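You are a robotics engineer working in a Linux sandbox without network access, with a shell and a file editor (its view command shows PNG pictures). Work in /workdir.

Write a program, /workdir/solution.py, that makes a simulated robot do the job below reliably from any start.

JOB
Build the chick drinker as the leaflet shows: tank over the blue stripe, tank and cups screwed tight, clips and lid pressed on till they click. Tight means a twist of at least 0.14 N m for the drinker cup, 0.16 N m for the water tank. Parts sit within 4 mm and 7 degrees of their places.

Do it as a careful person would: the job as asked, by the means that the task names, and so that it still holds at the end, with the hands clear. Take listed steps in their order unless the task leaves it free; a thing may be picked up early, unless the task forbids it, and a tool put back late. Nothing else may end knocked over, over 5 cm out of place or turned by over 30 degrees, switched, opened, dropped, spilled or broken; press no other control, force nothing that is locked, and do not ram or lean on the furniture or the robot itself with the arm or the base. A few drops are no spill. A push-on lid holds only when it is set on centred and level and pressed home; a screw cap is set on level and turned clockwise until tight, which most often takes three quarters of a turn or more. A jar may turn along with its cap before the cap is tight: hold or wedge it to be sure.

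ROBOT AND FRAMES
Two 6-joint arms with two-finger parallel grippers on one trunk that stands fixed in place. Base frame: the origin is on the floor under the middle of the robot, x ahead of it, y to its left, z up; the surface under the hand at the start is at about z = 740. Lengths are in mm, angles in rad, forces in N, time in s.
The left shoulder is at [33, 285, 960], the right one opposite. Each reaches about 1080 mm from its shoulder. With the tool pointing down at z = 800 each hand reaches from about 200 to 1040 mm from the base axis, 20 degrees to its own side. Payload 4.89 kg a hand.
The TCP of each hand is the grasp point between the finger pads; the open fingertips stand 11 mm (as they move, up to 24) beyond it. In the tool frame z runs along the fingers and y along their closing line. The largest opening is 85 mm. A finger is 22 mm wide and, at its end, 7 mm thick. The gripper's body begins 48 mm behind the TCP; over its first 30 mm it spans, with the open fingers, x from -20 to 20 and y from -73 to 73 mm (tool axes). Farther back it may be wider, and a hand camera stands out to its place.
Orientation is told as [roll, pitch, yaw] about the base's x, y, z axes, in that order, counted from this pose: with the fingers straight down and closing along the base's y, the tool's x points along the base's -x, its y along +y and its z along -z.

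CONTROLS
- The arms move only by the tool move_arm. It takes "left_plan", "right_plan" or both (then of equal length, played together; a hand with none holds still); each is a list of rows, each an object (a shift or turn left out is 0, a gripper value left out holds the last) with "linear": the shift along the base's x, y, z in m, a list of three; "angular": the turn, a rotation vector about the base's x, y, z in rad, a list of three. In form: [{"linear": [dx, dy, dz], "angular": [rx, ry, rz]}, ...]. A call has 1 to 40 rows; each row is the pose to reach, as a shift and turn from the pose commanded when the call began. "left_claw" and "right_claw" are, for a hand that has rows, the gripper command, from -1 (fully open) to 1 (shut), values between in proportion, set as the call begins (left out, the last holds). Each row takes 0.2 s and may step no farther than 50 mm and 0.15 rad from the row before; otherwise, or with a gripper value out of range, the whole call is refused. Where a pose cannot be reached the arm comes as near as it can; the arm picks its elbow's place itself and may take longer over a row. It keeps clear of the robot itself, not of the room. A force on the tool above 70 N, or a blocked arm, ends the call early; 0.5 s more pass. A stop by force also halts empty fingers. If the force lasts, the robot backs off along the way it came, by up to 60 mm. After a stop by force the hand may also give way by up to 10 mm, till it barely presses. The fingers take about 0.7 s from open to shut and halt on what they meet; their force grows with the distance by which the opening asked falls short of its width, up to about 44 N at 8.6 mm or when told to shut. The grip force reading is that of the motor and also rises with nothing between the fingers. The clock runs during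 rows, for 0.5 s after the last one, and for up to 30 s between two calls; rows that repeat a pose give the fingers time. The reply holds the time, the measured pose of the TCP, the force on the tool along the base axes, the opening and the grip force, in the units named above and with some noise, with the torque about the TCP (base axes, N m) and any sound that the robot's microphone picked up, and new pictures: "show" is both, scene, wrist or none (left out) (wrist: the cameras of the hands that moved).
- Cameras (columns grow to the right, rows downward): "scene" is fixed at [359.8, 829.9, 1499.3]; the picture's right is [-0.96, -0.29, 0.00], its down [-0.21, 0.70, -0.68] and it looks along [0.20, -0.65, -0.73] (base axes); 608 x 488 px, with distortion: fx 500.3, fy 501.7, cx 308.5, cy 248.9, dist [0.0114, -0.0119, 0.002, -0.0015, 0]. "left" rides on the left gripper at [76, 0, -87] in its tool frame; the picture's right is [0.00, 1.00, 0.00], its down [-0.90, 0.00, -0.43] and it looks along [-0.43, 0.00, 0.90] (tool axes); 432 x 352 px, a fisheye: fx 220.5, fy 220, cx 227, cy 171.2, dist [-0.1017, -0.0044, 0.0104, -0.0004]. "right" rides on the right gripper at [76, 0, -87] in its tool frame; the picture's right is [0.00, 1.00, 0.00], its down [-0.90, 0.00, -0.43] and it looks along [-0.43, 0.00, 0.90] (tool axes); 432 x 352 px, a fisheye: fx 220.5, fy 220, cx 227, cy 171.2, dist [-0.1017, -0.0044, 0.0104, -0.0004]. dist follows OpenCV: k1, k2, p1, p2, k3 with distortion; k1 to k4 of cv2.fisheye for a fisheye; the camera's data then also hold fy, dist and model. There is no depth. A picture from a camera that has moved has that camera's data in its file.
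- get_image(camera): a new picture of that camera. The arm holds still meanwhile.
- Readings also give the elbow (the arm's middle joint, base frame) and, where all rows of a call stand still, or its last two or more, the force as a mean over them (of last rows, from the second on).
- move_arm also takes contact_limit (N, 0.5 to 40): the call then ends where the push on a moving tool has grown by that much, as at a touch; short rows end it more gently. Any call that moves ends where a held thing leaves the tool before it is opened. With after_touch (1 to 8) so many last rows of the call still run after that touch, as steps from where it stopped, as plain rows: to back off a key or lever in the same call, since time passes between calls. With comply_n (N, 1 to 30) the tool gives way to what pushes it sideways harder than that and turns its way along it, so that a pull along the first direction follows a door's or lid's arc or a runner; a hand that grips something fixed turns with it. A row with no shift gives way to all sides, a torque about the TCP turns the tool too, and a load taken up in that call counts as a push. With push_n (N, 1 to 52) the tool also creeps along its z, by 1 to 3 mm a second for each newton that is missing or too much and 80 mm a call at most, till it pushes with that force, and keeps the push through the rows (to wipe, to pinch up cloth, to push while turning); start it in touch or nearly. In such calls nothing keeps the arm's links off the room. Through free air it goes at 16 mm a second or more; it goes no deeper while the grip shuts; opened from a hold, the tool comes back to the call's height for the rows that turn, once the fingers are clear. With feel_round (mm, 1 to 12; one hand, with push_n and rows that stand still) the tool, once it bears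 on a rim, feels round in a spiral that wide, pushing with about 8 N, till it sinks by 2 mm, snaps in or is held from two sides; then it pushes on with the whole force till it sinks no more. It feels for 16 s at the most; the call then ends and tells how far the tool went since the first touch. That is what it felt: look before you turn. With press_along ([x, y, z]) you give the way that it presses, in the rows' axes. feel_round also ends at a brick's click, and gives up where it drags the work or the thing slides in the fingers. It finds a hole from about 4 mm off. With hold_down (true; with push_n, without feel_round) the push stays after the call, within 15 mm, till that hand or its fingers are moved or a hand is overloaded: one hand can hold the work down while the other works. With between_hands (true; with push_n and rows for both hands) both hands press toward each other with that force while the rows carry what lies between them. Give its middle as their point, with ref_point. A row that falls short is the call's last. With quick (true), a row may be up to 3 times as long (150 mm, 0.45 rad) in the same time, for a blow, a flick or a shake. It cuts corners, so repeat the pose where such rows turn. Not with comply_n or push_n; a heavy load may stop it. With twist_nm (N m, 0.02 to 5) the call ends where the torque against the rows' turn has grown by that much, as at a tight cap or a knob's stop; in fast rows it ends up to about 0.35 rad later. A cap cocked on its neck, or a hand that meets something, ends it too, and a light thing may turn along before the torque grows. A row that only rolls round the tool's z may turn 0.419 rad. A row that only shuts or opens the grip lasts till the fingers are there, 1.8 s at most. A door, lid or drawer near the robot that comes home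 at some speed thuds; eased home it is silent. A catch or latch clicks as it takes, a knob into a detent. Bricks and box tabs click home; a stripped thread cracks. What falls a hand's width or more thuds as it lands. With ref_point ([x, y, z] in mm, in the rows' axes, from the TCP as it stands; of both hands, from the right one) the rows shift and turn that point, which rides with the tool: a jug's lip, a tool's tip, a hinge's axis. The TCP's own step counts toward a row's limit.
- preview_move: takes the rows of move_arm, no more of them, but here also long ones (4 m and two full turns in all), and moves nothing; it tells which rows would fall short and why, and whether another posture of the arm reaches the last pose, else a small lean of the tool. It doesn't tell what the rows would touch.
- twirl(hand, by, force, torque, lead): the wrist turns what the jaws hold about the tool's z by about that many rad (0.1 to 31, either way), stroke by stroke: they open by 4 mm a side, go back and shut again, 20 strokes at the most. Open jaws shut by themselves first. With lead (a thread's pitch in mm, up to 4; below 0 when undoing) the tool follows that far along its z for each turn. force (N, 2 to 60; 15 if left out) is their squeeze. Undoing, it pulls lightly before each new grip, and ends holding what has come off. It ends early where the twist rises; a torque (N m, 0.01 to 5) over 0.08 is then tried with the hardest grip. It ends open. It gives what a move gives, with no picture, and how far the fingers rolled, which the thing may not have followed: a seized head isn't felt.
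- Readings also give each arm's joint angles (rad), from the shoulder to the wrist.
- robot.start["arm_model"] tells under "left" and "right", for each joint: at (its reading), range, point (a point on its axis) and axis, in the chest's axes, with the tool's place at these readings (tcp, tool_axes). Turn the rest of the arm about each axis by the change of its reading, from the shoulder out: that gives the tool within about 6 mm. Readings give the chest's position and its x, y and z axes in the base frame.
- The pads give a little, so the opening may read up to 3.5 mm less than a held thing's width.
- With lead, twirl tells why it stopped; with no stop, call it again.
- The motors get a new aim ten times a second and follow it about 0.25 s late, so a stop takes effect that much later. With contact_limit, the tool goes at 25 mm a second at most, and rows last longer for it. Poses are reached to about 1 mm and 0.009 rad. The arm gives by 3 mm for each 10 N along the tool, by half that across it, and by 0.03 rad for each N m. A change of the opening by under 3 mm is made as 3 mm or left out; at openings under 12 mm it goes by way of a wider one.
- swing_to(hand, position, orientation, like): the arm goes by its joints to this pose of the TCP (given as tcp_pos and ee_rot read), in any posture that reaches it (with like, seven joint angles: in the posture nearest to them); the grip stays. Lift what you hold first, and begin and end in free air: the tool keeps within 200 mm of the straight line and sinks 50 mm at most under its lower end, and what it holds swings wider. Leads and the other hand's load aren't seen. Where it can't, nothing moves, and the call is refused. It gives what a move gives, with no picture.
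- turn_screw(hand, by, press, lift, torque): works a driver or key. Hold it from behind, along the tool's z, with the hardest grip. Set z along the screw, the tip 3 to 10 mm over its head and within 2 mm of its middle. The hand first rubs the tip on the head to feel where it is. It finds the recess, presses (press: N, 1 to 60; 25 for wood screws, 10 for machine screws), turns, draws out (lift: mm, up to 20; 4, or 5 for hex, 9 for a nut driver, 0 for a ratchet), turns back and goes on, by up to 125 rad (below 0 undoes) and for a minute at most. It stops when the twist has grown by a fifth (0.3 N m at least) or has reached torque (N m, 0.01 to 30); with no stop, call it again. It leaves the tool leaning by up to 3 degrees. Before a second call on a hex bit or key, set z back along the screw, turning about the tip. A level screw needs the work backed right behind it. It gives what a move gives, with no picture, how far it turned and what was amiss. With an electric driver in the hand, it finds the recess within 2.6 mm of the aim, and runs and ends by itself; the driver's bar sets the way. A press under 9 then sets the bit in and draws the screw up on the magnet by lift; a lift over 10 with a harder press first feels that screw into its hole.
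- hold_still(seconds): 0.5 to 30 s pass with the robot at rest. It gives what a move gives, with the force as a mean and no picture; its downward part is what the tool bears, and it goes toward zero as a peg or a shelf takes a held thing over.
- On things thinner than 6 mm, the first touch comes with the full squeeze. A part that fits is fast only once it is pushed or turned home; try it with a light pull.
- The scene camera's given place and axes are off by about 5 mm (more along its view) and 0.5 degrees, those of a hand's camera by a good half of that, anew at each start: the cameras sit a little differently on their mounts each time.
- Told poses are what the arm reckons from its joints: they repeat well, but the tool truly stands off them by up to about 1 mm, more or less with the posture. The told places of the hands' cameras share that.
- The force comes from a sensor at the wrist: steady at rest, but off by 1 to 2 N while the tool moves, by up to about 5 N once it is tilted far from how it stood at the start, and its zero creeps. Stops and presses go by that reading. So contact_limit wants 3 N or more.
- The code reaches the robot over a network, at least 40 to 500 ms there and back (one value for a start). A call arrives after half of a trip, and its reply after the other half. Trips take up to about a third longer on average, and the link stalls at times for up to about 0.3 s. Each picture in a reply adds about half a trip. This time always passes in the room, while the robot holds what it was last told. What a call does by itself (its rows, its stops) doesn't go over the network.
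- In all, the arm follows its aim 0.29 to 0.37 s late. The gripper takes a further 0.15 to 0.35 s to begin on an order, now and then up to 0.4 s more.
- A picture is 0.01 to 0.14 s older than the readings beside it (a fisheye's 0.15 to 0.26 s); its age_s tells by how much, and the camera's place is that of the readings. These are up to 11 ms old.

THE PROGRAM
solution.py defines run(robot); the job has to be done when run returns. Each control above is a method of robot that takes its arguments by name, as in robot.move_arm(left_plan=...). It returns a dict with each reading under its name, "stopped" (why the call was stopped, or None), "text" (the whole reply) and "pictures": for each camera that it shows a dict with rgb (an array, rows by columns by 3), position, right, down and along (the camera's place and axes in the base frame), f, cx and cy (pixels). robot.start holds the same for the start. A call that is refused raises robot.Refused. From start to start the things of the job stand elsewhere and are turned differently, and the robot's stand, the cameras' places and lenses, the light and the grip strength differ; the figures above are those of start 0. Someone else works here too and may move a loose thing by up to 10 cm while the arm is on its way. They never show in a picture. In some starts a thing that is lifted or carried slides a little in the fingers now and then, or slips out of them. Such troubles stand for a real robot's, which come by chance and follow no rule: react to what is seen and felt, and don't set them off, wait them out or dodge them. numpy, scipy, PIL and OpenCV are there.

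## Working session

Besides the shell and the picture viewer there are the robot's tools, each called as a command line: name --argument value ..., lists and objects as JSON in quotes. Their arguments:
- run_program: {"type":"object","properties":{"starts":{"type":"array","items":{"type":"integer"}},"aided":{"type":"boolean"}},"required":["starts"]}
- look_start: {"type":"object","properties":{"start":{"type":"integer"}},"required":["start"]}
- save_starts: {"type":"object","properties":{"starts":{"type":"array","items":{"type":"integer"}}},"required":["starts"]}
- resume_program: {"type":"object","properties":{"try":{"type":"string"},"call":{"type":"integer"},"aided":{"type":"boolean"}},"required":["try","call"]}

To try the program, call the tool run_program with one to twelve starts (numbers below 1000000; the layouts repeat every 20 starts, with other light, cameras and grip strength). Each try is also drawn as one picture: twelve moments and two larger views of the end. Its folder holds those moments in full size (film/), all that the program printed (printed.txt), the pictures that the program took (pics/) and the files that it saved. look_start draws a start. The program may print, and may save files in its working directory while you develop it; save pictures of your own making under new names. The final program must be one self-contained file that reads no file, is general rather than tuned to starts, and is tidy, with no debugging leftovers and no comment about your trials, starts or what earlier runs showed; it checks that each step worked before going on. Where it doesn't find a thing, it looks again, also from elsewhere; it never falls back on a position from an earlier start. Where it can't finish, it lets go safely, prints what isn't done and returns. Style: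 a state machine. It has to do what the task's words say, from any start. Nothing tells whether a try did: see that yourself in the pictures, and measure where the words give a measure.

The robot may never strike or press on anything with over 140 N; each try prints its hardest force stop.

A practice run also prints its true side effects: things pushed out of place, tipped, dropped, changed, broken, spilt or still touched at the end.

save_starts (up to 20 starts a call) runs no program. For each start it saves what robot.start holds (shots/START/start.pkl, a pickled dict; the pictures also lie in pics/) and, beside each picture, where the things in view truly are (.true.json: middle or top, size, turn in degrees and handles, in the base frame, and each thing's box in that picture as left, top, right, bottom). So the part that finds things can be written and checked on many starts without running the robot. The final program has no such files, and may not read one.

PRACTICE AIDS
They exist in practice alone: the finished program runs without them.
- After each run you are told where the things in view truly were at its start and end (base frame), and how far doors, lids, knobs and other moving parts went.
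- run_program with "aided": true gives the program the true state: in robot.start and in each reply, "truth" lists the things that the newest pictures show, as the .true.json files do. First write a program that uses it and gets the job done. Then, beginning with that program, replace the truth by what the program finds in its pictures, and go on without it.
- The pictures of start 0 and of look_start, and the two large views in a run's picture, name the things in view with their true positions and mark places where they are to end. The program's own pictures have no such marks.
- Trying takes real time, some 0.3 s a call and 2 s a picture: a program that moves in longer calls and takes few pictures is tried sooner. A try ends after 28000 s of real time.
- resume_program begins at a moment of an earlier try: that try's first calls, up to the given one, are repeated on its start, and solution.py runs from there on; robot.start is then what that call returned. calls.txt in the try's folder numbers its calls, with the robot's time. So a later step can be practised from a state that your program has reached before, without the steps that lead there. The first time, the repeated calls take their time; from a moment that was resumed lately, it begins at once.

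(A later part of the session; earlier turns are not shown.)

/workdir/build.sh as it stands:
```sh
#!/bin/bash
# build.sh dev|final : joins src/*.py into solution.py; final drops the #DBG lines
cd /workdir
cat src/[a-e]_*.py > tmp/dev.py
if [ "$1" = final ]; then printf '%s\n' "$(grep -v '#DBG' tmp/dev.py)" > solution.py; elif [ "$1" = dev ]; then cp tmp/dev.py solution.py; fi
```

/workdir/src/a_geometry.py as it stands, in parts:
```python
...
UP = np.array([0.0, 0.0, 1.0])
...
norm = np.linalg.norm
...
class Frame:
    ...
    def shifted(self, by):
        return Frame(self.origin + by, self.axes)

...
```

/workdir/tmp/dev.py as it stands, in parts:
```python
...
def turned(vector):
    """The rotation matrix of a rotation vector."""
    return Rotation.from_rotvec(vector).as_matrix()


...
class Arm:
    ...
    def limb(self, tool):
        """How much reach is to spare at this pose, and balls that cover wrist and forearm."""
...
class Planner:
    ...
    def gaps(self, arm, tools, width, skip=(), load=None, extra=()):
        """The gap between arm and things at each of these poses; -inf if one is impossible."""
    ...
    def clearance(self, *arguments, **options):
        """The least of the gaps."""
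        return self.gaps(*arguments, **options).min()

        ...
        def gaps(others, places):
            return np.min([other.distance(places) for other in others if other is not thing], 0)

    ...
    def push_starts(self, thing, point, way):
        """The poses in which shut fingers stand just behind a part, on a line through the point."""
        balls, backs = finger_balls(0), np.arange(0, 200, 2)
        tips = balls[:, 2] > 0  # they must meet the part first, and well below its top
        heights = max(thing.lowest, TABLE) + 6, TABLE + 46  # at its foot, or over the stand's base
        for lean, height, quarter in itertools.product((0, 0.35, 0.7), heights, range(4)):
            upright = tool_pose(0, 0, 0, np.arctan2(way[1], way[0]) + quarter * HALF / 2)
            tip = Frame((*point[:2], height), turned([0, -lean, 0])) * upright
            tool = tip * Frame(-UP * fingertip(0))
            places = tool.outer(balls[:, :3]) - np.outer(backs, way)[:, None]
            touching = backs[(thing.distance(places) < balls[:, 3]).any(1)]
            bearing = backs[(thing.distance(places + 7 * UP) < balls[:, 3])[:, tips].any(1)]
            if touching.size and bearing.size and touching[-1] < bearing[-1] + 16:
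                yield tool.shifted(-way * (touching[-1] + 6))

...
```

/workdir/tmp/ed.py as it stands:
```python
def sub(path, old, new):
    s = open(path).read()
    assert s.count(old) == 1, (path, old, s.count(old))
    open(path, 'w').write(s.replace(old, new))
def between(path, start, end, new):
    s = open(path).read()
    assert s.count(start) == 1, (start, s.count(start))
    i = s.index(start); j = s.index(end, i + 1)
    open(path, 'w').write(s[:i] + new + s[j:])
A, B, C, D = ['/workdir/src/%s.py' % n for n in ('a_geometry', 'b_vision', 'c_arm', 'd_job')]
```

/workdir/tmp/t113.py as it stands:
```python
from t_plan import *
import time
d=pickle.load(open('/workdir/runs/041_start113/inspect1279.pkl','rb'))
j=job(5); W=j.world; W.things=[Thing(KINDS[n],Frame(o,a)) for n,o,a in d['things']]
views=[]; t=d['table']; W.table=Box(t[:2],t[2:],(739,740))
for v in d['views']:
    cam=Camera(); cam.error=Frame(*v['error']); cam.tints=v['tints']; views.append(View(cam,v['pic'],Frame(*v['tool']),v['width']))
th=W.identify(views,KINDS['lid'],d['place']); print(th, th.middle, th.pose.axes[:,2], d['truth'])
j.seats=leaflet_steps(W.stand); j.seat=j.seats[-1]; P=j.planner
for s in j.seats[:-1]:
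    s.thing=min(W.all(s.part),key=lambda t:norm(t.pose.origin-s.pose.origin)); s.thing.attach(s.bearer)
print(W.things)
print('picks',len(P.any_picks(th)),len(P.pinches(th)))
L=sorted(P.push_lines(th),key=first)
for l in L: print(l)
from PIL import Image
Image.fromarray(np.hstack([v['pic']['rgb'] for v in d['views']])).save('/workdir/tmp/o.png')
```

View /workdir/tmp/o.png

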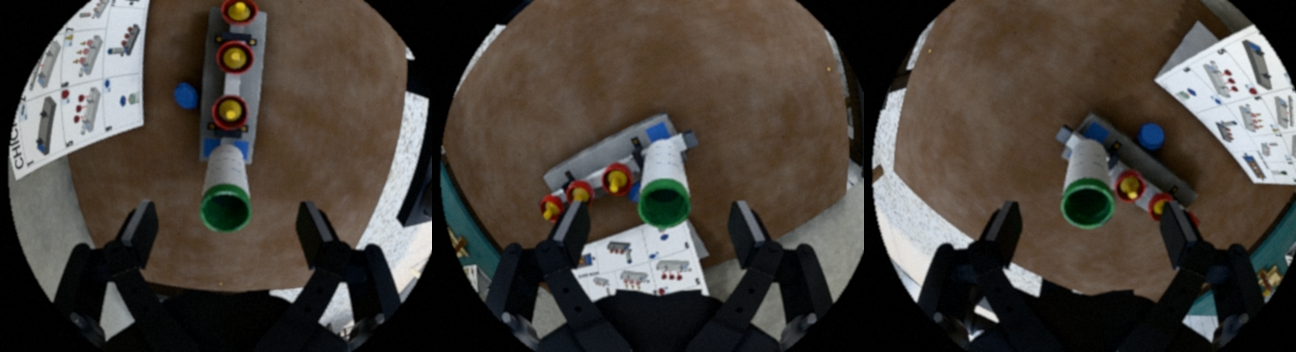

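```bash
cd /workdir && grep -n "BODY_BALLS" -A8 src/a_geometry.py | head -40; cat >> tmp/t113.py <<'E'
for line in L[:4]:
    _,point,shift=line
    print('line',point,shift)
    for start in P.push_starts(th,point,shift/norm(shift)):
        arm=j.arms[1]
        down=[start.shifted(UP*r) for r in (0,20,45,68)]
        across=[start.shifted(shift*s) for s in np.linspace(0,1,12)]
        print('  ',start,'spare',[round(a.limb(start)[0]) for a in j.arms],[round(a.limb(across[-1])[0]) for a in j.arms],'down %.0f'%P.clearance(arm,down,0),'across',np.round(P.gaps(arm,across,0,[th])[[0,3,6,9,11]]))
E
cd tmp && python t113.py | tail -70
```

```text
462:BODY_BALLS = np.array([(0, 0, -125, 43), (0, 0, -165, 43), (0, 0, -205, 43), (0, 0, -242, 62),
463-                       (78, 0, -100, 28), (55, 0, -128, 24), (-42, 0, -150, 30)], float)
lid<866.4 263.8 766.6 y0.702 t-0.594> [860.47 258.79 754.96] [-0.43 -0.36 -0.83] [{'name': 'tank lid', 'centre': [863.0, 258.0, 755.0], 'size': [54.0, 54.0, 28.0], 'yaw': -8.0, 'tilt': 138, 'foot_top_z': [719.0, 791.0]}]
[stand<783.5 230.4 740.0 y-1.566 t0.000>, leaflet<965.0 112.5 740.0 y0.060 t0.000>, cup<784.8 110.0 818.0 y0.792 t0.000>, float<784.1 189.9 834.0 y0.530 t0.000>, float<784.8 110.0 834.0 y1.053 t0.000>, clip<783.9 150.4 804.0 y1.576 t0.000>, plug<784.6 67.9 795.0 y-1.565 t0.000>, pipe<783.6 229.9 796.0 y-1.565 t0.000>, clip<783.1 310.4 804.0 y1.576 t0.000>, plug<782.5 391.9 795.0 y1.577 t0.000>, cup<784.1 189.9 818.0 y0.792 t0.000>, cup<783.7 269.9 818.0 y-2.350 t0.000>, float<783.7 269.9 834.0 y1.053 t0.000>, tank<783.0 351.9 818.0 y2.886 t0.000>, strainer<783.0 351.9 934.0 y2.886 t0.000>, lid<866.4 263.8 766.6 y0.702 t-0.594>]
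picks 0 0
(np.float64(130.0), array([860.47, 258.79, 754.96]), array([ 49.18, 120.34,   0.  ]))
(np.float64(188.1890747234774), array([842.86, 251.4 , 754.96]), array([  61.93, -147.53,    0.  ]))
(np.float64(188.1890747234774), array([878.07, 266.18, 754.96]), array([  61.93, -147.53,    0.  ]))
(np.float64(207.92525012761516), array([860.47, 258.79, 754.96]), array([ -0.85, 180.  ,   0.  ]))
(np.float64(248.63125906528694), array([879.12, 251.16, 754.96]), array([ 83.23, 203.65,   0.  ]))
(np.float64(248.63125906528694), array([841.82, 266.41, 754.96]), array([ 83.23, 203.65,   0.  ]))
(np.float64(314.5980196023789), array([833.64, 247.53, 754.96]), array([  77.41, -184.41,    0.  ]))
(np.float64(314.5980196023789), array([887.29, 270.05, 754.96]), array([  77.41, -184.41,    0.  ]))
line [860.47 258.79 754.96] [ 49.18 120.34   0.  ]
   <846.1 223.6 769.6 y1.183 t-0.000> spare [-98, 90] [-214, 81] down -24 across [-24. -22. -10. -23. -24.]
   <846.1 223.6 769.6 y2.754 t-0.000> spare [-98, 24] [-214, 53] down -24 across [-24. -22. -10. -23. -24.]
   <846.1 223.6 769.6 y-1.959 t-0.000> spare [-98, 90] [-214, 81] down -24 across [-24. -22. -10. -23. -24.]
   <846.1 223.6 769.6 y-0.388 t-0.000> spare [-98, 90] [-214, 81] down -24 across [-24. -22. -17. -24. -24.]
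   <839.5 227.3 768.2 y1.160 t-0.350> spare [-35, 90] [-155, 90] down -21 across [-21. -32. -24. -40. -41.]
   <839.5 227.3 768.2 y2.775 t-0.350> spare [-35, 24] [-155, 55] down -21 across [-21. -26. -24. -44. -41.]
   <839.5 227.3 768.2 y-1.981 t-0.350> spare [-35, 90] [-155, 90] down -21 across [-21. -26. -24. -40. -41.]
   <839.5 227.3 768.2 y-0.367 t-0.350> spare [-35, 90] [-155, 90] down -21 across [-21. -26. -24. -44. -41.]
   <833.9 231.0 764.1 y1.080 t-0.700> spare [4, 90] [-118, 90] down -inf across [-inf -inf -inf -inf -inf]
   <835.4 234.7 764.1 y2.839 t-0.700> spare [0, 27] [-121, 55] down -inf across [-inf -inf -inf -inf -inf]
   <833.9 231.0 764.1 y-2.062 t-0.700> spare [4, 90] [-118, 90] down -inf across [-inf -inf -inf -inf -inf]
   <835.4 234.7 764.1 y-0.303 t-0.700> spare [0, 90] [-121, 90] down -inf across [-inf -inf -inf -inf -inf]
line [842.86 251.4  754.96] [  61.93 -147.53    0.  ]
   <827.4 288.3 769.6 y-1.173 t-0.000> spare [-126, 90] [-83, 45] down -39 across [-39. -21. -24. -19.  -1.]
   <827.4 288.3 769.6 y0.397 t-0.000> spare [-126, 90] [-83, 45] down -20 across [-20. -21. -24. -19. -12.]
   <827.4 288.3 769.6 y1.968 t-0.000> spare [-126, 90] [-83, 45] down -20 across [-20. -21. -24. -19.  -1.]
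   <827.4 288.3 769.6 y-2.744 t-0.000> spare [-126, 41] [-83, 45] down -20 across [-20. -21. -24. -19.  -1.]
   <821.6 282.7 768.2 y-1.151 t-0.350> spare [-61, 90] [-10, 90] down -44 across [-44. -30. -32.  -9. -12.]
   <821.6 282.7 768.2 y0.376 t-0.350> spare [-61, 90] [-10, 90] down -44 across [-44. -30. -24. -26. -34.]
   <821.6 282.7 768.2 y1.991 t-0.350> spare [-61, 90] [-10, 90] down -44 across [-44. -30. -24.  -9.  -0.]
   <821.6 282.7 768.2 y-2.766 t-0.350> spare [-61, 42] [-23, 78] down -44 across [-44. -30. -24.  -7.  -9.]
   <824.6 258.8 764.1 y0.311 t-0.700> spare [-9, 90] [44, 87] down -inf across [-inf -inf -inf -inf -inf]
   <824.6 258.8 764.1 y-2.831 t-0.700> spare [-9, 48] [-36, 80] down -inf across [-inf -inf -inf -inf -inf]
line [878.07 266.18 754.96] [  61.93 -147.53    0.  ]
   <862.6 303.1 769.6 y-1.173 t-0.000> spare [-162, 90] [-120, 15] down -15 across [-15. -22. -24. -14.   0.]
   <862.6 303.1 769.6 y0.397 t-0.000> spare [-162, 90] [-120, 15] down -27 across [-27. -22. -24. -14.   0.]
   <862.6 303.1 769.6 y1.968 t-0.000> spare [-162, 90] [-120, 15] down -15 across [-15. -22. -24. -14.   0.]
   <862.6 303.1 769.6 y-2.744 t-0.000> spare [-162, 37] [-120, 15] down -15 across [-15. -22. -24. -14. -10.]
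   <853.7 304.9 768.2 y-1.151 t-0.350> spare [-99, 90] [-49, 90] down -43 across [-43. -26. -27. -41. -31.]
   <853.7 304.9 768.2 y0.376 t-0.350> spare [-99, 90] [-49, 90] down -32 across [-32. -14. -34. -41. -31.]
   <853.7 304.9 768.2 y1.991 t-0.350> spare [-99, 90] [-49, 90] down -48 across [-48. -10. -27. -41. -31.]
   <853.7 304.9 768.2 y-2.766 t-0.350> spare [-99, 36] [-49, 72] down -32 across [-32. -10. -27. -41. -31.]
   <846.6 304.9 764.1 y-1.069 t-0.700> spare [-58, 90] [-2, 89] down -inf across [-inf -inf -inf -inf -inf]
   <846.6 304.9 764.1 y0.311 t-0.700> spare [-58, 90] [-2, 89] down -inf across [-inf -inf -inf -inf -inf]
   <846.6 304.9 764.1 y2.073 t-0.700> spare [-58, 90] [-2, 89] down -inf across [-inf -inf -inf -inf -inf]
   <846.6 304.9 764.1 y-2.831 t-0.700> spare [-58, 37] [-31, 69] down -inf across [-inf -inf -inf -inf -inf]
line [860.47 258.79 754.96] [ -0.85 180.     0.  ]
   <860.7 216.8 769.6 y1.576 t-0.000> spare [-105, 90] [-226, 90] down -24 across [-24. -19. -19. -24. -23.]
   <860.7 218.8 769.6 y-3.137 t-0.000> spare [-106, -21] [-227, -11] down -inf across [-inf -inf -inf -inf -inf]
   <860.7 216.8 769.6 y-1.566 t-0.000> spare [-105, 90] [-226, 90] down -24 across [-24. -19. -19. -24. -23.]
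   <860.7 218.8 769.6 y0.005 t-0.000> spare [-106, 90] [-227, 90] down -24 across [-24. -31. -20. -41. -22.]
   <852.6 218.8 768.2 y1.576 t-0.350> spare [-39, 90] [-167, 90] down -19 across [-19. -28. -38. -51. -31.]
   <852.6 218.8 768.2 y-3.137 t-0.350> spare [-39, -20] [-167, -9] down -inf across [-inf -inf -inf -inf -inf]
   <852.6 218.8 768.2 y-1.566 t-0.350> spare [-39, 90] [-167, 90] down -19 across [-19. -28. -38. -51. -39.]
   <852.6 218.8 768.2 y0.004 t-0.350> spare [-39, 90] [-167, 90] down -19 across [-19. -28. -38. -51. -31.]
   <845.4 226.8 764.1 y1.577 t-0.700> spare [-1, 90] [-135, 88] down -29 across [-28. -43. -41. -42. -32.]
   <845.4 224.8 764.1 y-3.138 t-0.700> spare [0, -23] [-133, -10] down -inf across [-inf -inf -inf -inf -inf]
   <845.4 226.8 764.1 y-1.565 t-0.700> spare [-1, 90] [-135, 88] down -29 across [-28. -43. -41. -42. -27.]
   <845.4 224.8 764.1 y0.004 t-0.700> spare [0, 90] [-133, 89] down -inf across [-inf -inf -inf -inf -inf]
```

```bash
cd /workdir && cp -r src tmp/src_041 && cd tmp && cat > e47.py <<'E'
from ed import *
sub(C, """        for lean, height, quarter in itertools.product((0, 0.35, 0.7), heights, range(4)):
""", """        leans = (0, 0), (0, -0.35), (0.35, 0), (-0.35, 0), (0, -0.7), (0.6, 0), (-0.6, 0)
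        for lean, height, quarter in itertools.product(leans, heights, range(4)):
""")
sub(C, "turned([0, -lean, 0])) * upright", "turned([*lean, 0])) * upright")
E
python e47.py && cd .. && ./build.sh && cd tmp && sed -i 's/^for line in L\[:4\]:/t0=time.time(); print(P.shove(th), time.time()-t0)\nfor line in L[:3]:/' t113.py && python t113.py | grep -v inf | tail -70
```

```text
lid<866.4 263.8 766.6 y0.702 t-0.594> [860.47 258.79 754.96] [-0.43 -0.36 -0.83] [{'name': 'tank lid', 'centre': [863.0, 258.0, 755.0], 'size': [54.0, 54.0, 28.0], 'yaw': -8.0, 'tilt': 138, 'foot_top_z': [719.0, 791.0]}]
[stand<783.5 230.4 740.0 y-1.566 t0.000>, leaflet<965.0 112.5 740.0 y0.060 t0.000>, cup<784.8 110.0 818.0 y0.792 t0.000>, float<784.1 189.9 834.0 y0.530 t0.000>, float<784.8 110.0 834.0 y1.053 t0.000>, clip<783.9 150.4 804.0 y1.576 t0.000>, plug<784.6 67.9 795.0 y-1.565 t0.000>, pipe<783.6 229.9 796.0 y-1.565 t0.000>, clip<783.1 310.4 804.0 y1.576 t0.000>, plug<782.5 391.9 795.0 y1.577 t0.000>, cup<784.1 189.9 818.0 y0.792 t0.000>, cup<783.7 269.9 818.0 y-2.350 t0.000>, float<783.7 269.9 834.0 y1.053 t0.000>, tank<783.0 351.9 818.0 y2.886 t0.000>, strainer<783.0 351.9 934.0 y2.886 t0.000>, lid<866.4 263.8 766.6 y0.702 t-0.594>]
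picks 0 0
(np.float64(130.0), array([860.47, 258.79, 754.96]), array([ 49.18, 120.34,   0.  ]))
(np.float64(188.1890747234774), array([842.86, 251.4 , 754.96]), array([  61.93, -147.53,    0.  ]))
(np.float64(188.1890747234774), array([878.07, 266.18, 754.96]), array([  61.93, -147.53,    0.  ]))
(np.float64(207.92525012761516), array([860.47, 258.79, 754.96]), array([ -0.85, 180.  ,   0.  ]))
(np.float64(248.63125906528694), array([879.12, 251.16, 754.96]), array([ 83.23, 203.65,   0.  ]))
(np.float64(248.63125906528694), array([841.82, 266.41, 754.96]), array([ 83.23, 203.65,   0.  ]))
(np.float64(314.5980196023789), array([833.64, 247.53, 754.96]), array([  77.41, -184.41,    0.  ]))
(np.float64(314.5980196023789), array([887.29, 270.05, 754.96]), array([  77.41, -184.41,    0.  ]))
None 4.867303371429443
line [860.47 258.79 754.96] [ 49.18 120.34   0.  ]
   <846.1 223.6 769.6 y1.183 t-0.000> spare [-98, 90] [-214, 81] down -24 across [-24. -22. -10. -23. -24.]
   <846.1 223.6 769.6 y2.754 t-0.000> spare [-98, 24] [-214, 53] down -24 across [-24. -22. -10. -23. -24.]
   <846.1 223.6 769.6 y-1.959 t-0.000> spare [-98, 90] [-214, 81] down -24 across [-24. -22. -10. -23. -24.]
   <846.1 223.6 769.6 y-0.388 t-0.000> spare [-98, 90] [-214, 81] down -24 across [-24. -22. -17. -24. -24.]
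   <839.5 227.3 768.2 y1.160 t-0.350> spare [-35, 90] [-155, 90] down -21 across [-21. -32. -24. -40. -41.]
   <839.5 227.3 768.2 y2.775 t-0.350> spare [-35, 24] [-155, 55] down -21 across [-21. -26. -24. -44. -41.]
   <839.5 227.3 768.2 y-1.981 t-0.350> spare [-35, 90] [-155, 90] down -21 across [-21. -26. -24. -40. -41.]
   <839.5 227.3 768.2 y-0.367 t-0.350> spare [-35, 90] [-155, 90] down -21 across [-21. -26. -24. -44. -41.]
   <848.4 221.1 768.2 y1.204 t-0.350> spare [-47, 78] [-160, 68] down -18 across [-17. -32. -37. -38. -35.]
   <849.1 222.9 768.2 y2.731 t-0.350> spare [-49, 1] [-162, 33] down -11 across [-11. -32. -37. -38. -34.]
   <848.4 221.1 768.2 y-1.937 t-0.350> spare [-47, 78] [-160, 68] down -10 across [ -9. -32. -37. -38. -35.]
   <849.1 222.9 768.2 y-0.410 t-0.350> spare [-49, 78] [-162, 67] down -12 across [-12. -32. -37. -38. -34.]
   <842.3 222.4 768.2 y1.204 t-0.350> spare [-151, 78] [-272, 78] down -19 across [-19. -37. -36. -33. -20.]
   <842.3 222.4 768.2 y-1.937 t-0.350> spare [-151, 78] [-272, 78] down -19 across [-19. -37. -36. -33. -20.]
line [842.86 251.4  754.96] [  61.93 -147.53    0.  ]
   <827.4 288.3 769.6 y-1.173 t-0.000> spare [-126, 90] [-83, 45] down -39 across [-39. -21. -24. -19.  -1.]
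   <827.4 288.3 769.6 y0.397 t-0.000> spare [-126, 90] [-83, 45] down -20 across [-20. -21. -24. -19. -12.]
   <827.4 288.3 769.6 y1.968 t-0.000> spare [-126, 90] [-83, 45] down -20 across [-20. -21. -24. -19.  -1.]
   <827.4 288.3 769.6 y-2.744 t-0.000> spare [-126, 41] [-83, 45] down -20 across [-20. -21. -24. -19.  -1.]
   <821.6 282.7 768.2 y-1.151 t-0.350> spare [-61, 90] [-10, 90] down -44 across [-44. -30. -32.  -9. -12.]
   <821.6 282.7 768.2 y0.376 t-0.350> spare [-61, 90] [-10, 90] down -44 across [-44. -30. -24. -26. -34.]
   <821.6 282.7 768.2 y1.991 t-0.350> spare [-61, 90] [-10, 90] down -44 across [-44. -30. -24.  -9.  -0.]
   <821.6 282.7 768.2 y-2.766 t-0.350> spare [-61, 42] [-23, 78] down -44 across [-44. -30. -24.  -7.  -9.]
   <825.1 285.7 768.2 y-1.195 t-0.350> spare [-68, 78] [-34, 15] down -31 across [-31. -25.  -4.   8.  18.]
   <820.4 296.8 768.2 y0.420 t-0.350> spare [-72, 78] [-36, 24] down -29 across [-29. -32. -17. -32. -18.]
   <825.1 285.7 768.2 y1.946 t-0.350> spare [-68, 78] [-34, 15] down -31 across [-31. -25.  -4.   8.  18.]
   <820.4 296.8 768.2 y-2.721 t-0.350> spare [-72, 61] [-36, 24] down -29 across [-29. -29.  -6.  18.  27.]
   <828.2 294.5 768.2 y-1.195 t-0.350> spare [-192, 78] [-138, 69] down -29 across [-29. -33. -26. -40. -43.]
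   <828.2 294.5 768.2 y0.420 t-0.350> spare [-192, 78] [-138, 69] down -29 across [-29. -33. -26. -40. -43.]
   <828.2 294.5 768.2 y1.946 t-0.350> spare [-192, 78] [-138, 69] down -29 across [-29. -33. -26. -40. -43.]
   <828.2 294.5 768.2 y-2.721 t-0.350> spare [-192, 16] [-138, 55] down -35 across [-35. -33. -26. -40. -43.]
line [878.07 266.18 754.96] [  61.93 -147.53    0.  ]
   <862.6 303.1 769.6 y-1.173 t-0.000> spare [-162, 90] [-120, 15] down -15 across [-15. -22. -24. -14.   0.]
   <862.6 303.1 769.6 y0.397 t-0.000> spare [-162, 90] [-120, 15] down -27 across [-27. -22. -24. -14.   0.]
   <862.6 303.1 769.6 y1.968 t-0.000> spare [-162, 90] [-120, 15] down -15 across [-15. -22. -24. -14.   0.]
   <862.6 303.1 769.6 y-2.744 t-0.000> spare [-162, 37] [-120, 15] down -15 across [-15. -22. -24. -14. -10.]
   <853.7 304.9 768.2 y-1.151 t-0.350> spare [-99, 90] [-49, 90] down -43 across [-43. -26. -27. -41. -31.]
   <853.7 304.9 768.2 y0.376 t-0.350> spare [-99, 90] [-49, 90] down -32 across [-32. -14. -34. -41. -31.]
   <853.7 304.9 768.2 y1.991 t-0.350> spare [-99, 90] [-49, 90] down -48 across [-48. -10. -27. -41. -31.]
   <853.7 304.9 768.2 y-2.766 t-0.350> spare [-99, 36] [-49, 72] down -32 across [-32. -10. -27. -41. -31.]
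   <863.4 309.3 768.2 y-1.195 t-0.350> spare [-228, 78] [-175, 38] down -35 across [-35. -37. -33. -25. -28.]
   <863.4 309.3 768.2 y0.420 t-0.350> spare [-228, 78] [-175, 38] down -35 across [-35. -37. -33. -25. -28.]
   <863.4 309.3 768.2 y1.946 t-0.350> spare [-228, 78] [-175, 38] down -35 across [-35. -37. -33. -25. -28.]
   <863.4 309.3 768.2 y-2.721 t-0.350> spare [-228, 13] [-175, 38] down -35 across [-35. -37. -33. -25. -28.]
```

```bash
cd /workdir && cp tmp/src_041/*.py src/ && ./build.sh final && sed -n 1,470p solution.py
```

```text
"""Builds the chick drinker in the order of the leaflet.

The hand cameras find the parts by colour and shape, are calibrated on them, and measure each part
and its seat by their edges just before use. A part that no arm can take straight to its seat is
first set down within better reach. The work is a state machine, see Job. Lengths are in mm.
"""
import contextlib
import enum
import functools
import itertools
import operator
import re
from dataclasses import dataclass

import cv2
import numpy as np
from scipy import ndimage
from scipy.spatial.transform import Rotation

TABLE = 740.0
FULL, HALF, ROUND = 2 * np.pi, np.pi, 0.0
UP = np.array([0.0, 0.0, 1.0])
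TOOL_DOWN = np.diag([-1.0, 1.0, -1.0])
norm = np.linalg.norm
first = operator.itemgetter(0)


class Trouble(Exception):
    """A step did not go as it should."""


# ------------------------------------------------------------------------------------ geometry

def turned(vector):
    """The rotation matrix of a rotation vector."""
    return Rotation.from_rotvec(vector).as_matrix()


def turn_of(matrix):
    """The rotation vector of a rotation matrix."""
    return Rotation.from_matrix(matrix).as_rotvec()


class Frame:
    """A rigid pose: an origin, and three axes as the columns of a matrix."""

    def __init__(self, origin=(0, 0, 0), axes=np.eye(3)):
        self.origin = np.array(origin, float)
        self.axes = np.array(axes, float)

    @staticmethod
    def upright(x, y, z, yaw=0.0):
        cos, sin = np.cos(yaw), np.sin(yaw)
        return Frame((x, y, z), [[cos, -sin, 0], [sin, cos, 0], [0, 0, 1]])

    def __mul__(self, other):
        return Frame(self.outer(other.origin), self.axes @ other.axes)

    def inverse(self):
        return Frame(self.inner(np.zeros(3)), self.axes.T)

    def outer(self, points):
        return points @ self.axes.T + self.origin

    def inner(self, points):
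        return (points - self.origin) @ self.axes

    def shifted(self, by):
        return Frame(self.origin + by, self.axes)

    def nudged(self, twist):
        """This pose after a shift and a turn, both in its own axes."""
        return self * Frame(twist[:3], turned(twist[3:]))

    def near(self, other, distance, angle):
        return (norm(self.origin - other.origin) < distance
                and np.trace(self.axes.T @ other.axes) > 1 + 2 * np.cos(angle))

    @property
    def yaw(self):
        return np.arctan2(-self.axes[0, 1], self.axes[1, 1])

    @property
    def tilt(self):
        """How far a thing in this pose is off upright."""
        return np.arccos(np.clip(self.axes[2, 2], -1, 1))

    @property
    def lean(self):
        """How far a tool in this pose is off pointing down."""
        return HALF - self.tilt


def tool_pose(x, y, z, yaw):
    return Frame.upright(x, y, z, yaw) * Frame(axes=TOOL_DOWN)


def quarter_rolls(middle):
    """The four poses that a thing takes as it is rolled about a line along x through this point."""
    return [Frame(middle, turned([count * HALF / 2, 0, 0])) * Frame(-middle) for count in range(4)]


def spaced(low, high):
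    return np.linspace(low, high, int((high - low) / 20) + 2)


def circle(count):
    """Level unit vectors, evenly spread."""
    angles = np.linspace(0, FULL, count, endpoint=False)
    return np.c_[np.cos(angles), np.sin(angles), np.zeros(count)]


class Box:
    """A block between the given bounds; foot tells whether its lowest edges show."""

    def __init__(self, x, y, z, foot=False):
        self.low, self.high = np.sort(np.array([x, y, z], float)).T
        self.foot = foot
        points, tangents = [], []
        for axis, length in enumerate(self.high - self.low):
            count = int(min(length / 2.5, 10 + length / 12)) * (length >= 5)
            for one, other in itertools.product((self.low, self.high), repeat=2):
                line = np.empty((count, 3))
                line[:, axis] = np.linspace(self.low[axis] + 2, self.high[axis] - 2, count)
                line[:, axis - 1], line[:, axis - 2] = one[axis - 1], other[axis - 2]
                points.append(line)
                tangents.append(np.tile(np.eye(3)[axis], (count, 1)))
        self.lines = np.vstack(points), np.vstack(tangents)
        self.hull = np.array(list(itertools.product(*map(spaced, self.low, self.high))))

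    def edges(self, eye):
        """Points on the edges that an eye may see, and the edges' directions there."""
        return self.lines

    def passage(self, points, ways):
        """The fractions of their ways at which rays from points enter and leave the solid."""
        low, high = (self.low + 0.1 - points) / ways, (self.high - 0.1 - points) / ways
        return np.minimum(low, high).max(1), np.maximum(low, high).min(1)

    def flat_distance(self, points):
        """The signed distance from the solid's outline as seen from above."""
        beyond = np.maximum(self.low - points, points - self.high)[..., :2]
        return norm(np.maximum(beyond, 0), axis=-1) + np.minimum(beyond.max(-1), 0)


class Drum:
    """An upright cylinder; bore is the radius of its open mouth, foot as for Box."""

    def __init__(self, radius, z, x=0.0, y=0.0, bore=0.0, foot=False):
        self.radius, self.middle = radius, np.array([x, y], float)
        self.low = np.array([x - radius, y - radius, z[0]])
        self.high = np.array([x + radius, y + radius, z[1]])
        self.foot = foot
        self.rims = [(radius, z[0]), (radius, z[1])] + [(bore, z[1])] * (bore > 0)
        self.hull = np.vstack([radius * circle(16) + (x, y, level) for level in spaced(*z)])

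    def edges(self, eye):
        points, tangents = [], []
        ring = circle(4 * int(3 + self.radius / 3))
        for radius, z in self.rims:
            points.append(radius * ring + (*self.middle, z))
            tangents.append(np.cross(UP, ring))
        way = eye[:2] - self.middle
        heights = np.arange(self.low[2] + 2.5, self.high[2] - 2, 2 + self.high[2] / 50)
        if norm(way) > 1.5 * self.radius:
            for side in (-1, 1):
                angle = np.arctan2(way[1], way[0]) + side * np.arccos(self.radius / norm(way))
                flank = self.middle + self.radius * np.array([np.cos(angle), np.sin(angle)])
                points.append(np.c_[np.tile(flank, (len(heights), 1)), heights])
                tangents.append(np.tile(UP, (len(heights), 1)))
        return np.vstack(points), np.vstack(tangents)

    def passage(self, points, ways):
        start, way = points[:, :2] - self.middle, ways[:, :2]
        square, mixed = (way * way).sum(1), (start * way).sum(1)
        root = np.sqrt(mixed ** 2 - square * ((start * start).sum(1) - (self.radius - 0.1) ** 2))
        low = (self.low[2] + 0.1 - points[:, 2]) / ways[:, 2]
        high = (self.high[2] - 0.1 - points[:, 2]) / ways[:, 2]
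        return (np.maximum((-mixed - root) / square, np.minimum(low, high)),
                np.minimum((root - mixed) / square, np.maximum(low, high)))

    def flat_distance(self, points):
        return norm(points[..., :2] - self.middle, axis=-1) - self.radius


def solid_distance(solid, points):
    """The distance of points from a box or drum, below zero inside it."""
    flat = solid.flat_distance(points)
    upright = np.maximum(solid.low[2] - points[..., 2], points[..., 2] - solid.high[2])
    outside = np.hypot(np.maximum(flat, 0), np.maximum(upright, 0))
    return outside + np.minimum(np.maximum(flat, upright), 0)


# --------------------------------------------------------------------------------- the things

@dataclass(frozen=True)
class Mark:
    """A colour expected at height z: within the solid (band None) or in a band round it."""
    colour: str
    z: float
    solids: tuple
    band: tuple = None
    weight: float = 1.0


@dataclass(frozen=True)
class Grip:
    """How the jaws sit on a part."""
    width: float
    tips: float = 0.0  # their height over its foot
    along: float = 0.0  # the shift along the pads
    turn: float = 0.0
    give: float = 0.0  # how much narrower the part may get as it turns between them


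@dataclass(frozen=True, eq=False)
class Kind:
    """A sort of thing, about the middle of its foot.

    It looks the same after a turn by period, which is 0 if it is round. The first mark has its
    main colour, the first grip is the one to assemble it with, and badges are coloured points
    that tell its ends apart. A square one also looks the same when rolled on to its next side.
    """
    name: str
    count: int
    period: float
    solids: tuple
    marks: tuple
    grips: tuple = ()
    badges: tuple = ()
    square: bool = False

    def bounds(self):
        low = np.min([solid.low for solid in self.solids], 0)
        return Box(*np.c_[low, np.max([solid.high for solid in self.solids], 0)])

    def hull(self):
        """Points all over its surface."""
        return np.vstack([solid.hull for solid in self.solids])

    def middle(self):
        return (self.bounds.low + self.bounds.high) / 2

    @property
    def colour(self):
        return self.marks[0].colour

    @property
    def shaded(self):
        """A colour that takes in its shaded sides too."""
        return dict(black='dark', grey='dull', light='pale').get(self.colour, self.colour)

    @property
    def turns(self):
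        """The turns about its upright after which it looks the same."""
        return np.arange(0, FULL - 0.01, self.period or FULL / 24)

    @property
    def radius(self):
        return norm(self.bounds.high[:2]) if self.period else self.bounds.high[0]


def on_table(colour, *slices):
    """Marks for solids of one colour, sliced at given heights, with bare table round them."""
    marks = [Mark(colour, z, solids) for z, *solids in slices]
    return (*marks, *(Mark('table', z, solids, (4, 13), 1 / len(slices)) for z, *solids in slices))


def both(size):
    return -size, size


SADDLES, BLUE_STUD, BRASS_STUDS = (-80, 80), -122, (-40, 40, 120)


def define_kinds():
    """The kinds of things, in the order in which they are looked for."""
    base, stripe = Box(both(150), both(50), (0, 40)), Box((-140, -104), both(40), (39, 40.2))
    saddles = []
    for x in SADDLES:
        span = (x - 7, x + 7)
        saddles += [Box(span, both(36.5), (39, 42)), Box(span, both(11.5), (39, 56))]
        for side in (-1, 1):
            saddles += [Box(span, (11.5 * side, 18 * side), (40, 78)),
                        Drum(3.9, (41, 44), x, 28 * side)]
    yield Kind('stand', 1, FULL, (base, stripe, *saddles),
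               (Mark('light', 40, [Box((-60, 60), both(45), (0, 40))]), Mark('blue', 40, [stripe]),
                Mark('table', 30, [base], (4, 16), 0.7)),
               badges=[('blue', (-122, y, 40.5)) for y in (-33, 33)])

    marks = [Mark('paper', 0, [Box((2, 40), both(210), (0, 1))]),
             Mark('table', 0, [Box((-18, -2), both(210), (0, 1))])]
    for side in (-1, 1):
        marks += [Mark('paper', 0, [Box((2, 25), (185 * side, 210 * side), (0, 1))], None, 0.6),
                  Mark('table', 0, [Box((-5, 15), (213 * side, 240 * side), (0, 1))], None, 0.6)]
    slope = [Box((z / 2, 205), both(218), (z, z + 27)) for z in range(0, 270, 27)]
    yield Kind('leaflet', 1, FULL, slope, marks)

    brim, bowl = Drum(25.1, (26, 38), bore=22.7), Drum(24.2, (13, 27), foot=True)
    yield Kind('cup', 3, ROUND, (brim, bowl, Drum(11, (0, 14))),
               on_table('red', (16, bowl), (36, brim)), [Grip(50, 20)])

    disc, stem = Drum(15, (3, 12.5)), Drum(6.1, (12, 42))
    yield Kind('float', 3, ROUND, (disc, stem, Drum(13, (0, 3.5))), on_table('yellow', (7, disc)),
               [Grip(12.7, 26.5), Grip(30, 4)])

    collar, basket = Drum(27, (24, 40), bore=23.5), Drum(23, (0, 25))
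    yield Kind('strainer', 1, ROUND, (collar, basket),
               on_table('green', (8, basket), (38, collar)), [Grip(54, 26.5)])

    cover, knob = Drum(27, (6, 10)), Drum(9, (9, 28))
    yield Kind('lid', 1, ROUND, (cover, knob, Drum(22, (0, 7))), on_table('blue', (8, cover)),
               [Grip(18, 14.5), Grip(54, 3)])

    tube = Box(both(160), both(11), (0, 22))
    studs = [Drum(5.2, (22, 26.5), x, foot=True) for x in BRASS_STUDS]
    studs.append(Drum(5.9, (22, 30), BLUE_STUD, foot=True))
    ribs = [Box((66.5 * end, 72.5 * end), (10 * side, 14 * side), (0, 22))
            for end in (-1, 1) for side in (-1, 1)]
    blue = np.array([4.5 * UP, *6.2 * circle(6)]) + (BLUE_STUD, 0, 26)
    yield Kind('pipe', 1, FULL, (tube, *studs, *ribs), on_table('light', (20, tube)),
               [Grip(22, 7)], [('blue', point) for point in blue])

    barrel = Drum(27, (14, 140), bore=24)
    yield Kind('tank', 1, ROUND, (barrel, Drum(14, (0, 15))),
               (*on_table('pale', (25, barrel)), Mark('pale', 135, [barrel])),
               [Grip(54, 112)])

    bridge = Box(both(7), both(22.5), (15, 19), foot=True)
    legs = [Box(both(7), (19.3 * side, 22.5 * side), (0, 19)) for side in (-1, 1)]
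    yield Kind('clip', 2, HALF, (bridge, *legs), on_table('black', (16, bridge)),
               [Grip(45, 5), Grip(14, 5, turn=HALF / 2)])

    head, spigot = Box((-2, 18), both(12), (0, 24)), Box((-18, -1), both(7.8), (4.2, 19.8), True)
    yield Kind('plug', 2, FULL, (head, spigot), on_table('grey', (14, head, spigot)),
               [Grip(24, 5, along=10), Grip(36, 4, turn=HALF / 2)], square=True)


KINDS = {kind.name: kind for kind in define_kinds()}


class Thing:
    """One thing and where it is: on the table, or borne by a host (a thing or an arm)."""

    def __init__(self, kind, pose):
        self.kind, self.host, self.offset = kind, None, pose

    @property
    def pose(self):
        return self.host.pose * self.offset if self.host else self.offset

    @pose.setter
    def pose(self, pose):
        self.offset = self.host.pose.inverse() * pose if self.host else pose

    @property
    def middle(self):
        return self.pose.outer(self.kind.middle)

    @property
    def stands(self):
        """Whether it is upright on the table."""
        return self.pose.tilt < 0.01 and abs(self.pose.origin[2] - TABLE) < 0.1

    @property
    def held(self):
        return bool(self.host) and not isinstance(self.host, Thing)

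    @property
    def lowest(self):
        return self.pose.outer(self.kind.hull)[:, 2].min()

    def straighten(self):
        """Takes the plainest of the poses that look alike: upright on the table if nearly so."""
        kind, pose = self.kind, self.pose
        if kind.square:
            rolled = [pose * roll for roll in quarter_rolls(kind.middle)]
            pose = min(rolled, key=lambda option: option.tilt)
        if not kind.period:
            pose = pose * Frame.upright(0, 0, 0, np.arctan2(pose.axes[2, 1], pose.axes[2, 0]))
        if pose.tilt < 0.2 and pose.outer(kind.bounds.hull * (1, 1, 0))[:, 2].max() < TABLE + 10:
            pose = Frame.upright(*pose.outer(kind.middle)[:2], TABLE, pose.yaw)
        self.pose = pose

    def attach(self, host, pose=None):
        pose = pose or self.pose
        self.host = host
        self.pose = pose

    @contextlib.contextmanager
    def imagined(self, pose):
        """Puts the thing at this pose for the time of a with block."""
        state = self.host, self.offset
        self.host, self.offset = None, pose
        try:
            yield
        finally:
            self.host, self.offset = state

    def rests_on(self, other):
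        return self is other or isinstance(self.host, Thing) and self.host.rests_on(other)

    def distance(self, points):
        """The distance of each point from the thing; rough where all of them are far off."""
        points = self.pose.inner(points)
        rough = solid_distance(self.kind.bounds, points)
        if rough.min() > 110:
            return rough
        return np.min([solid_distance(solid, points) for solid in self.kind.solids], 0)

    def depth(self, eye, points):
        """After what fraction of the way to each point a ray from the eye meets the thing."""
        pose = self.pose
        eye = pose.inner(eye)[None]
        ways = pose.inner(points) - eye

        def meeting(solid):
            with np.errstate(all='ignore'):
                enter, leave = solid.passage(eye, ways)
            return np.where(leave > np.maximum(enter, 0), enter, np.inf)

        rough = meeting(self.kind.bounds)
        if np.isinf(rough).all():
            return rough
        return np.min([meeting(solid) for solid in self.kind.solids], 0)


def fingertip(width):
    """How far the fingertips stand beyond the TCP at this opening."""
    return float(np.interp(width, (21, 42, 64, 85), (23.6, 21.6, 17.5, 11)))


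@functools.lru_cache(64)
def finger_balls(width):
    """Balls (x, y, z, radius) in the tool frame that cover the fingers and the palm."""
    gap, tip = width / 2, fingertip(width)
    joint, knuckle = (gap + 26, tip - 47), (51 + 0.17 * width, -67 - 0.15 * width)
    finger = [(x, gap + 3.5, tip - 4.5, 5) for x in (-7, 0, 7)]
    finger += [(x, gap + 5.5, tip - back, 6.5) for x in (-6, 6) for back in (13, 22, 31)]
    links = [(gap + 8, tip - 45), (gap + 17, tip - 47), *np.linspace(joint, knuckle, 4)]
    finger += [(x, *place, 9.5) for x in (-7, 7) for place in links]
    finger.append((0, gap / 2 + 10, tip / 2 - 66, 21))
    finger = np.array(finger)
    return np.vstack([finger, finger * (1, -1, 1, 1), (0, 0, -90, 41)])


def finger_floor(tool, width):
    """The height of the fingers' lowest point."""
    balls = finger_balls(round(width))
    return (tool.outer(balls[:, :3])[:, 2] - balls[:, 3]).min()


BODY_BALLS = np.array([(0, 0, -125, 43), (0, 0, -165, 43), (0, 0, -205, 43), (0, 0, -242, 62),
                       (78, 0, -100, 28), (55, 0, -128, 24), (-42, 0, -150, 30)], float)


# -------------------------------------------------------------------------------------- seeing

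FIELD = 1.0  # the greatest angle from its axis at which a hand camera sees


def ramp(value, none, full):
    return np.clip((value - none) / (full - none), 0, 1).astype(np.float32)


def paint(image, pixels, value):
    """Fills the convex hull of the pixels."""
```

```bash
cd /workdir && python -m pyflakes solution.py 2>&1 | head; grep -n -i -E "log\(|pickle|truth|open\(|DBG|start [0-9]" solution.py; python -c "import solution"; md5sum solution.py
```

```text
python3.13: No module named pyflakes
490:        red, green, blue = cv2.split(np.log(cv2.GaussianBlur(self.image, (0, 0), 0.5) + 4))
f55e3f34991e237ba82a1b599d868cf0  solution.py
```

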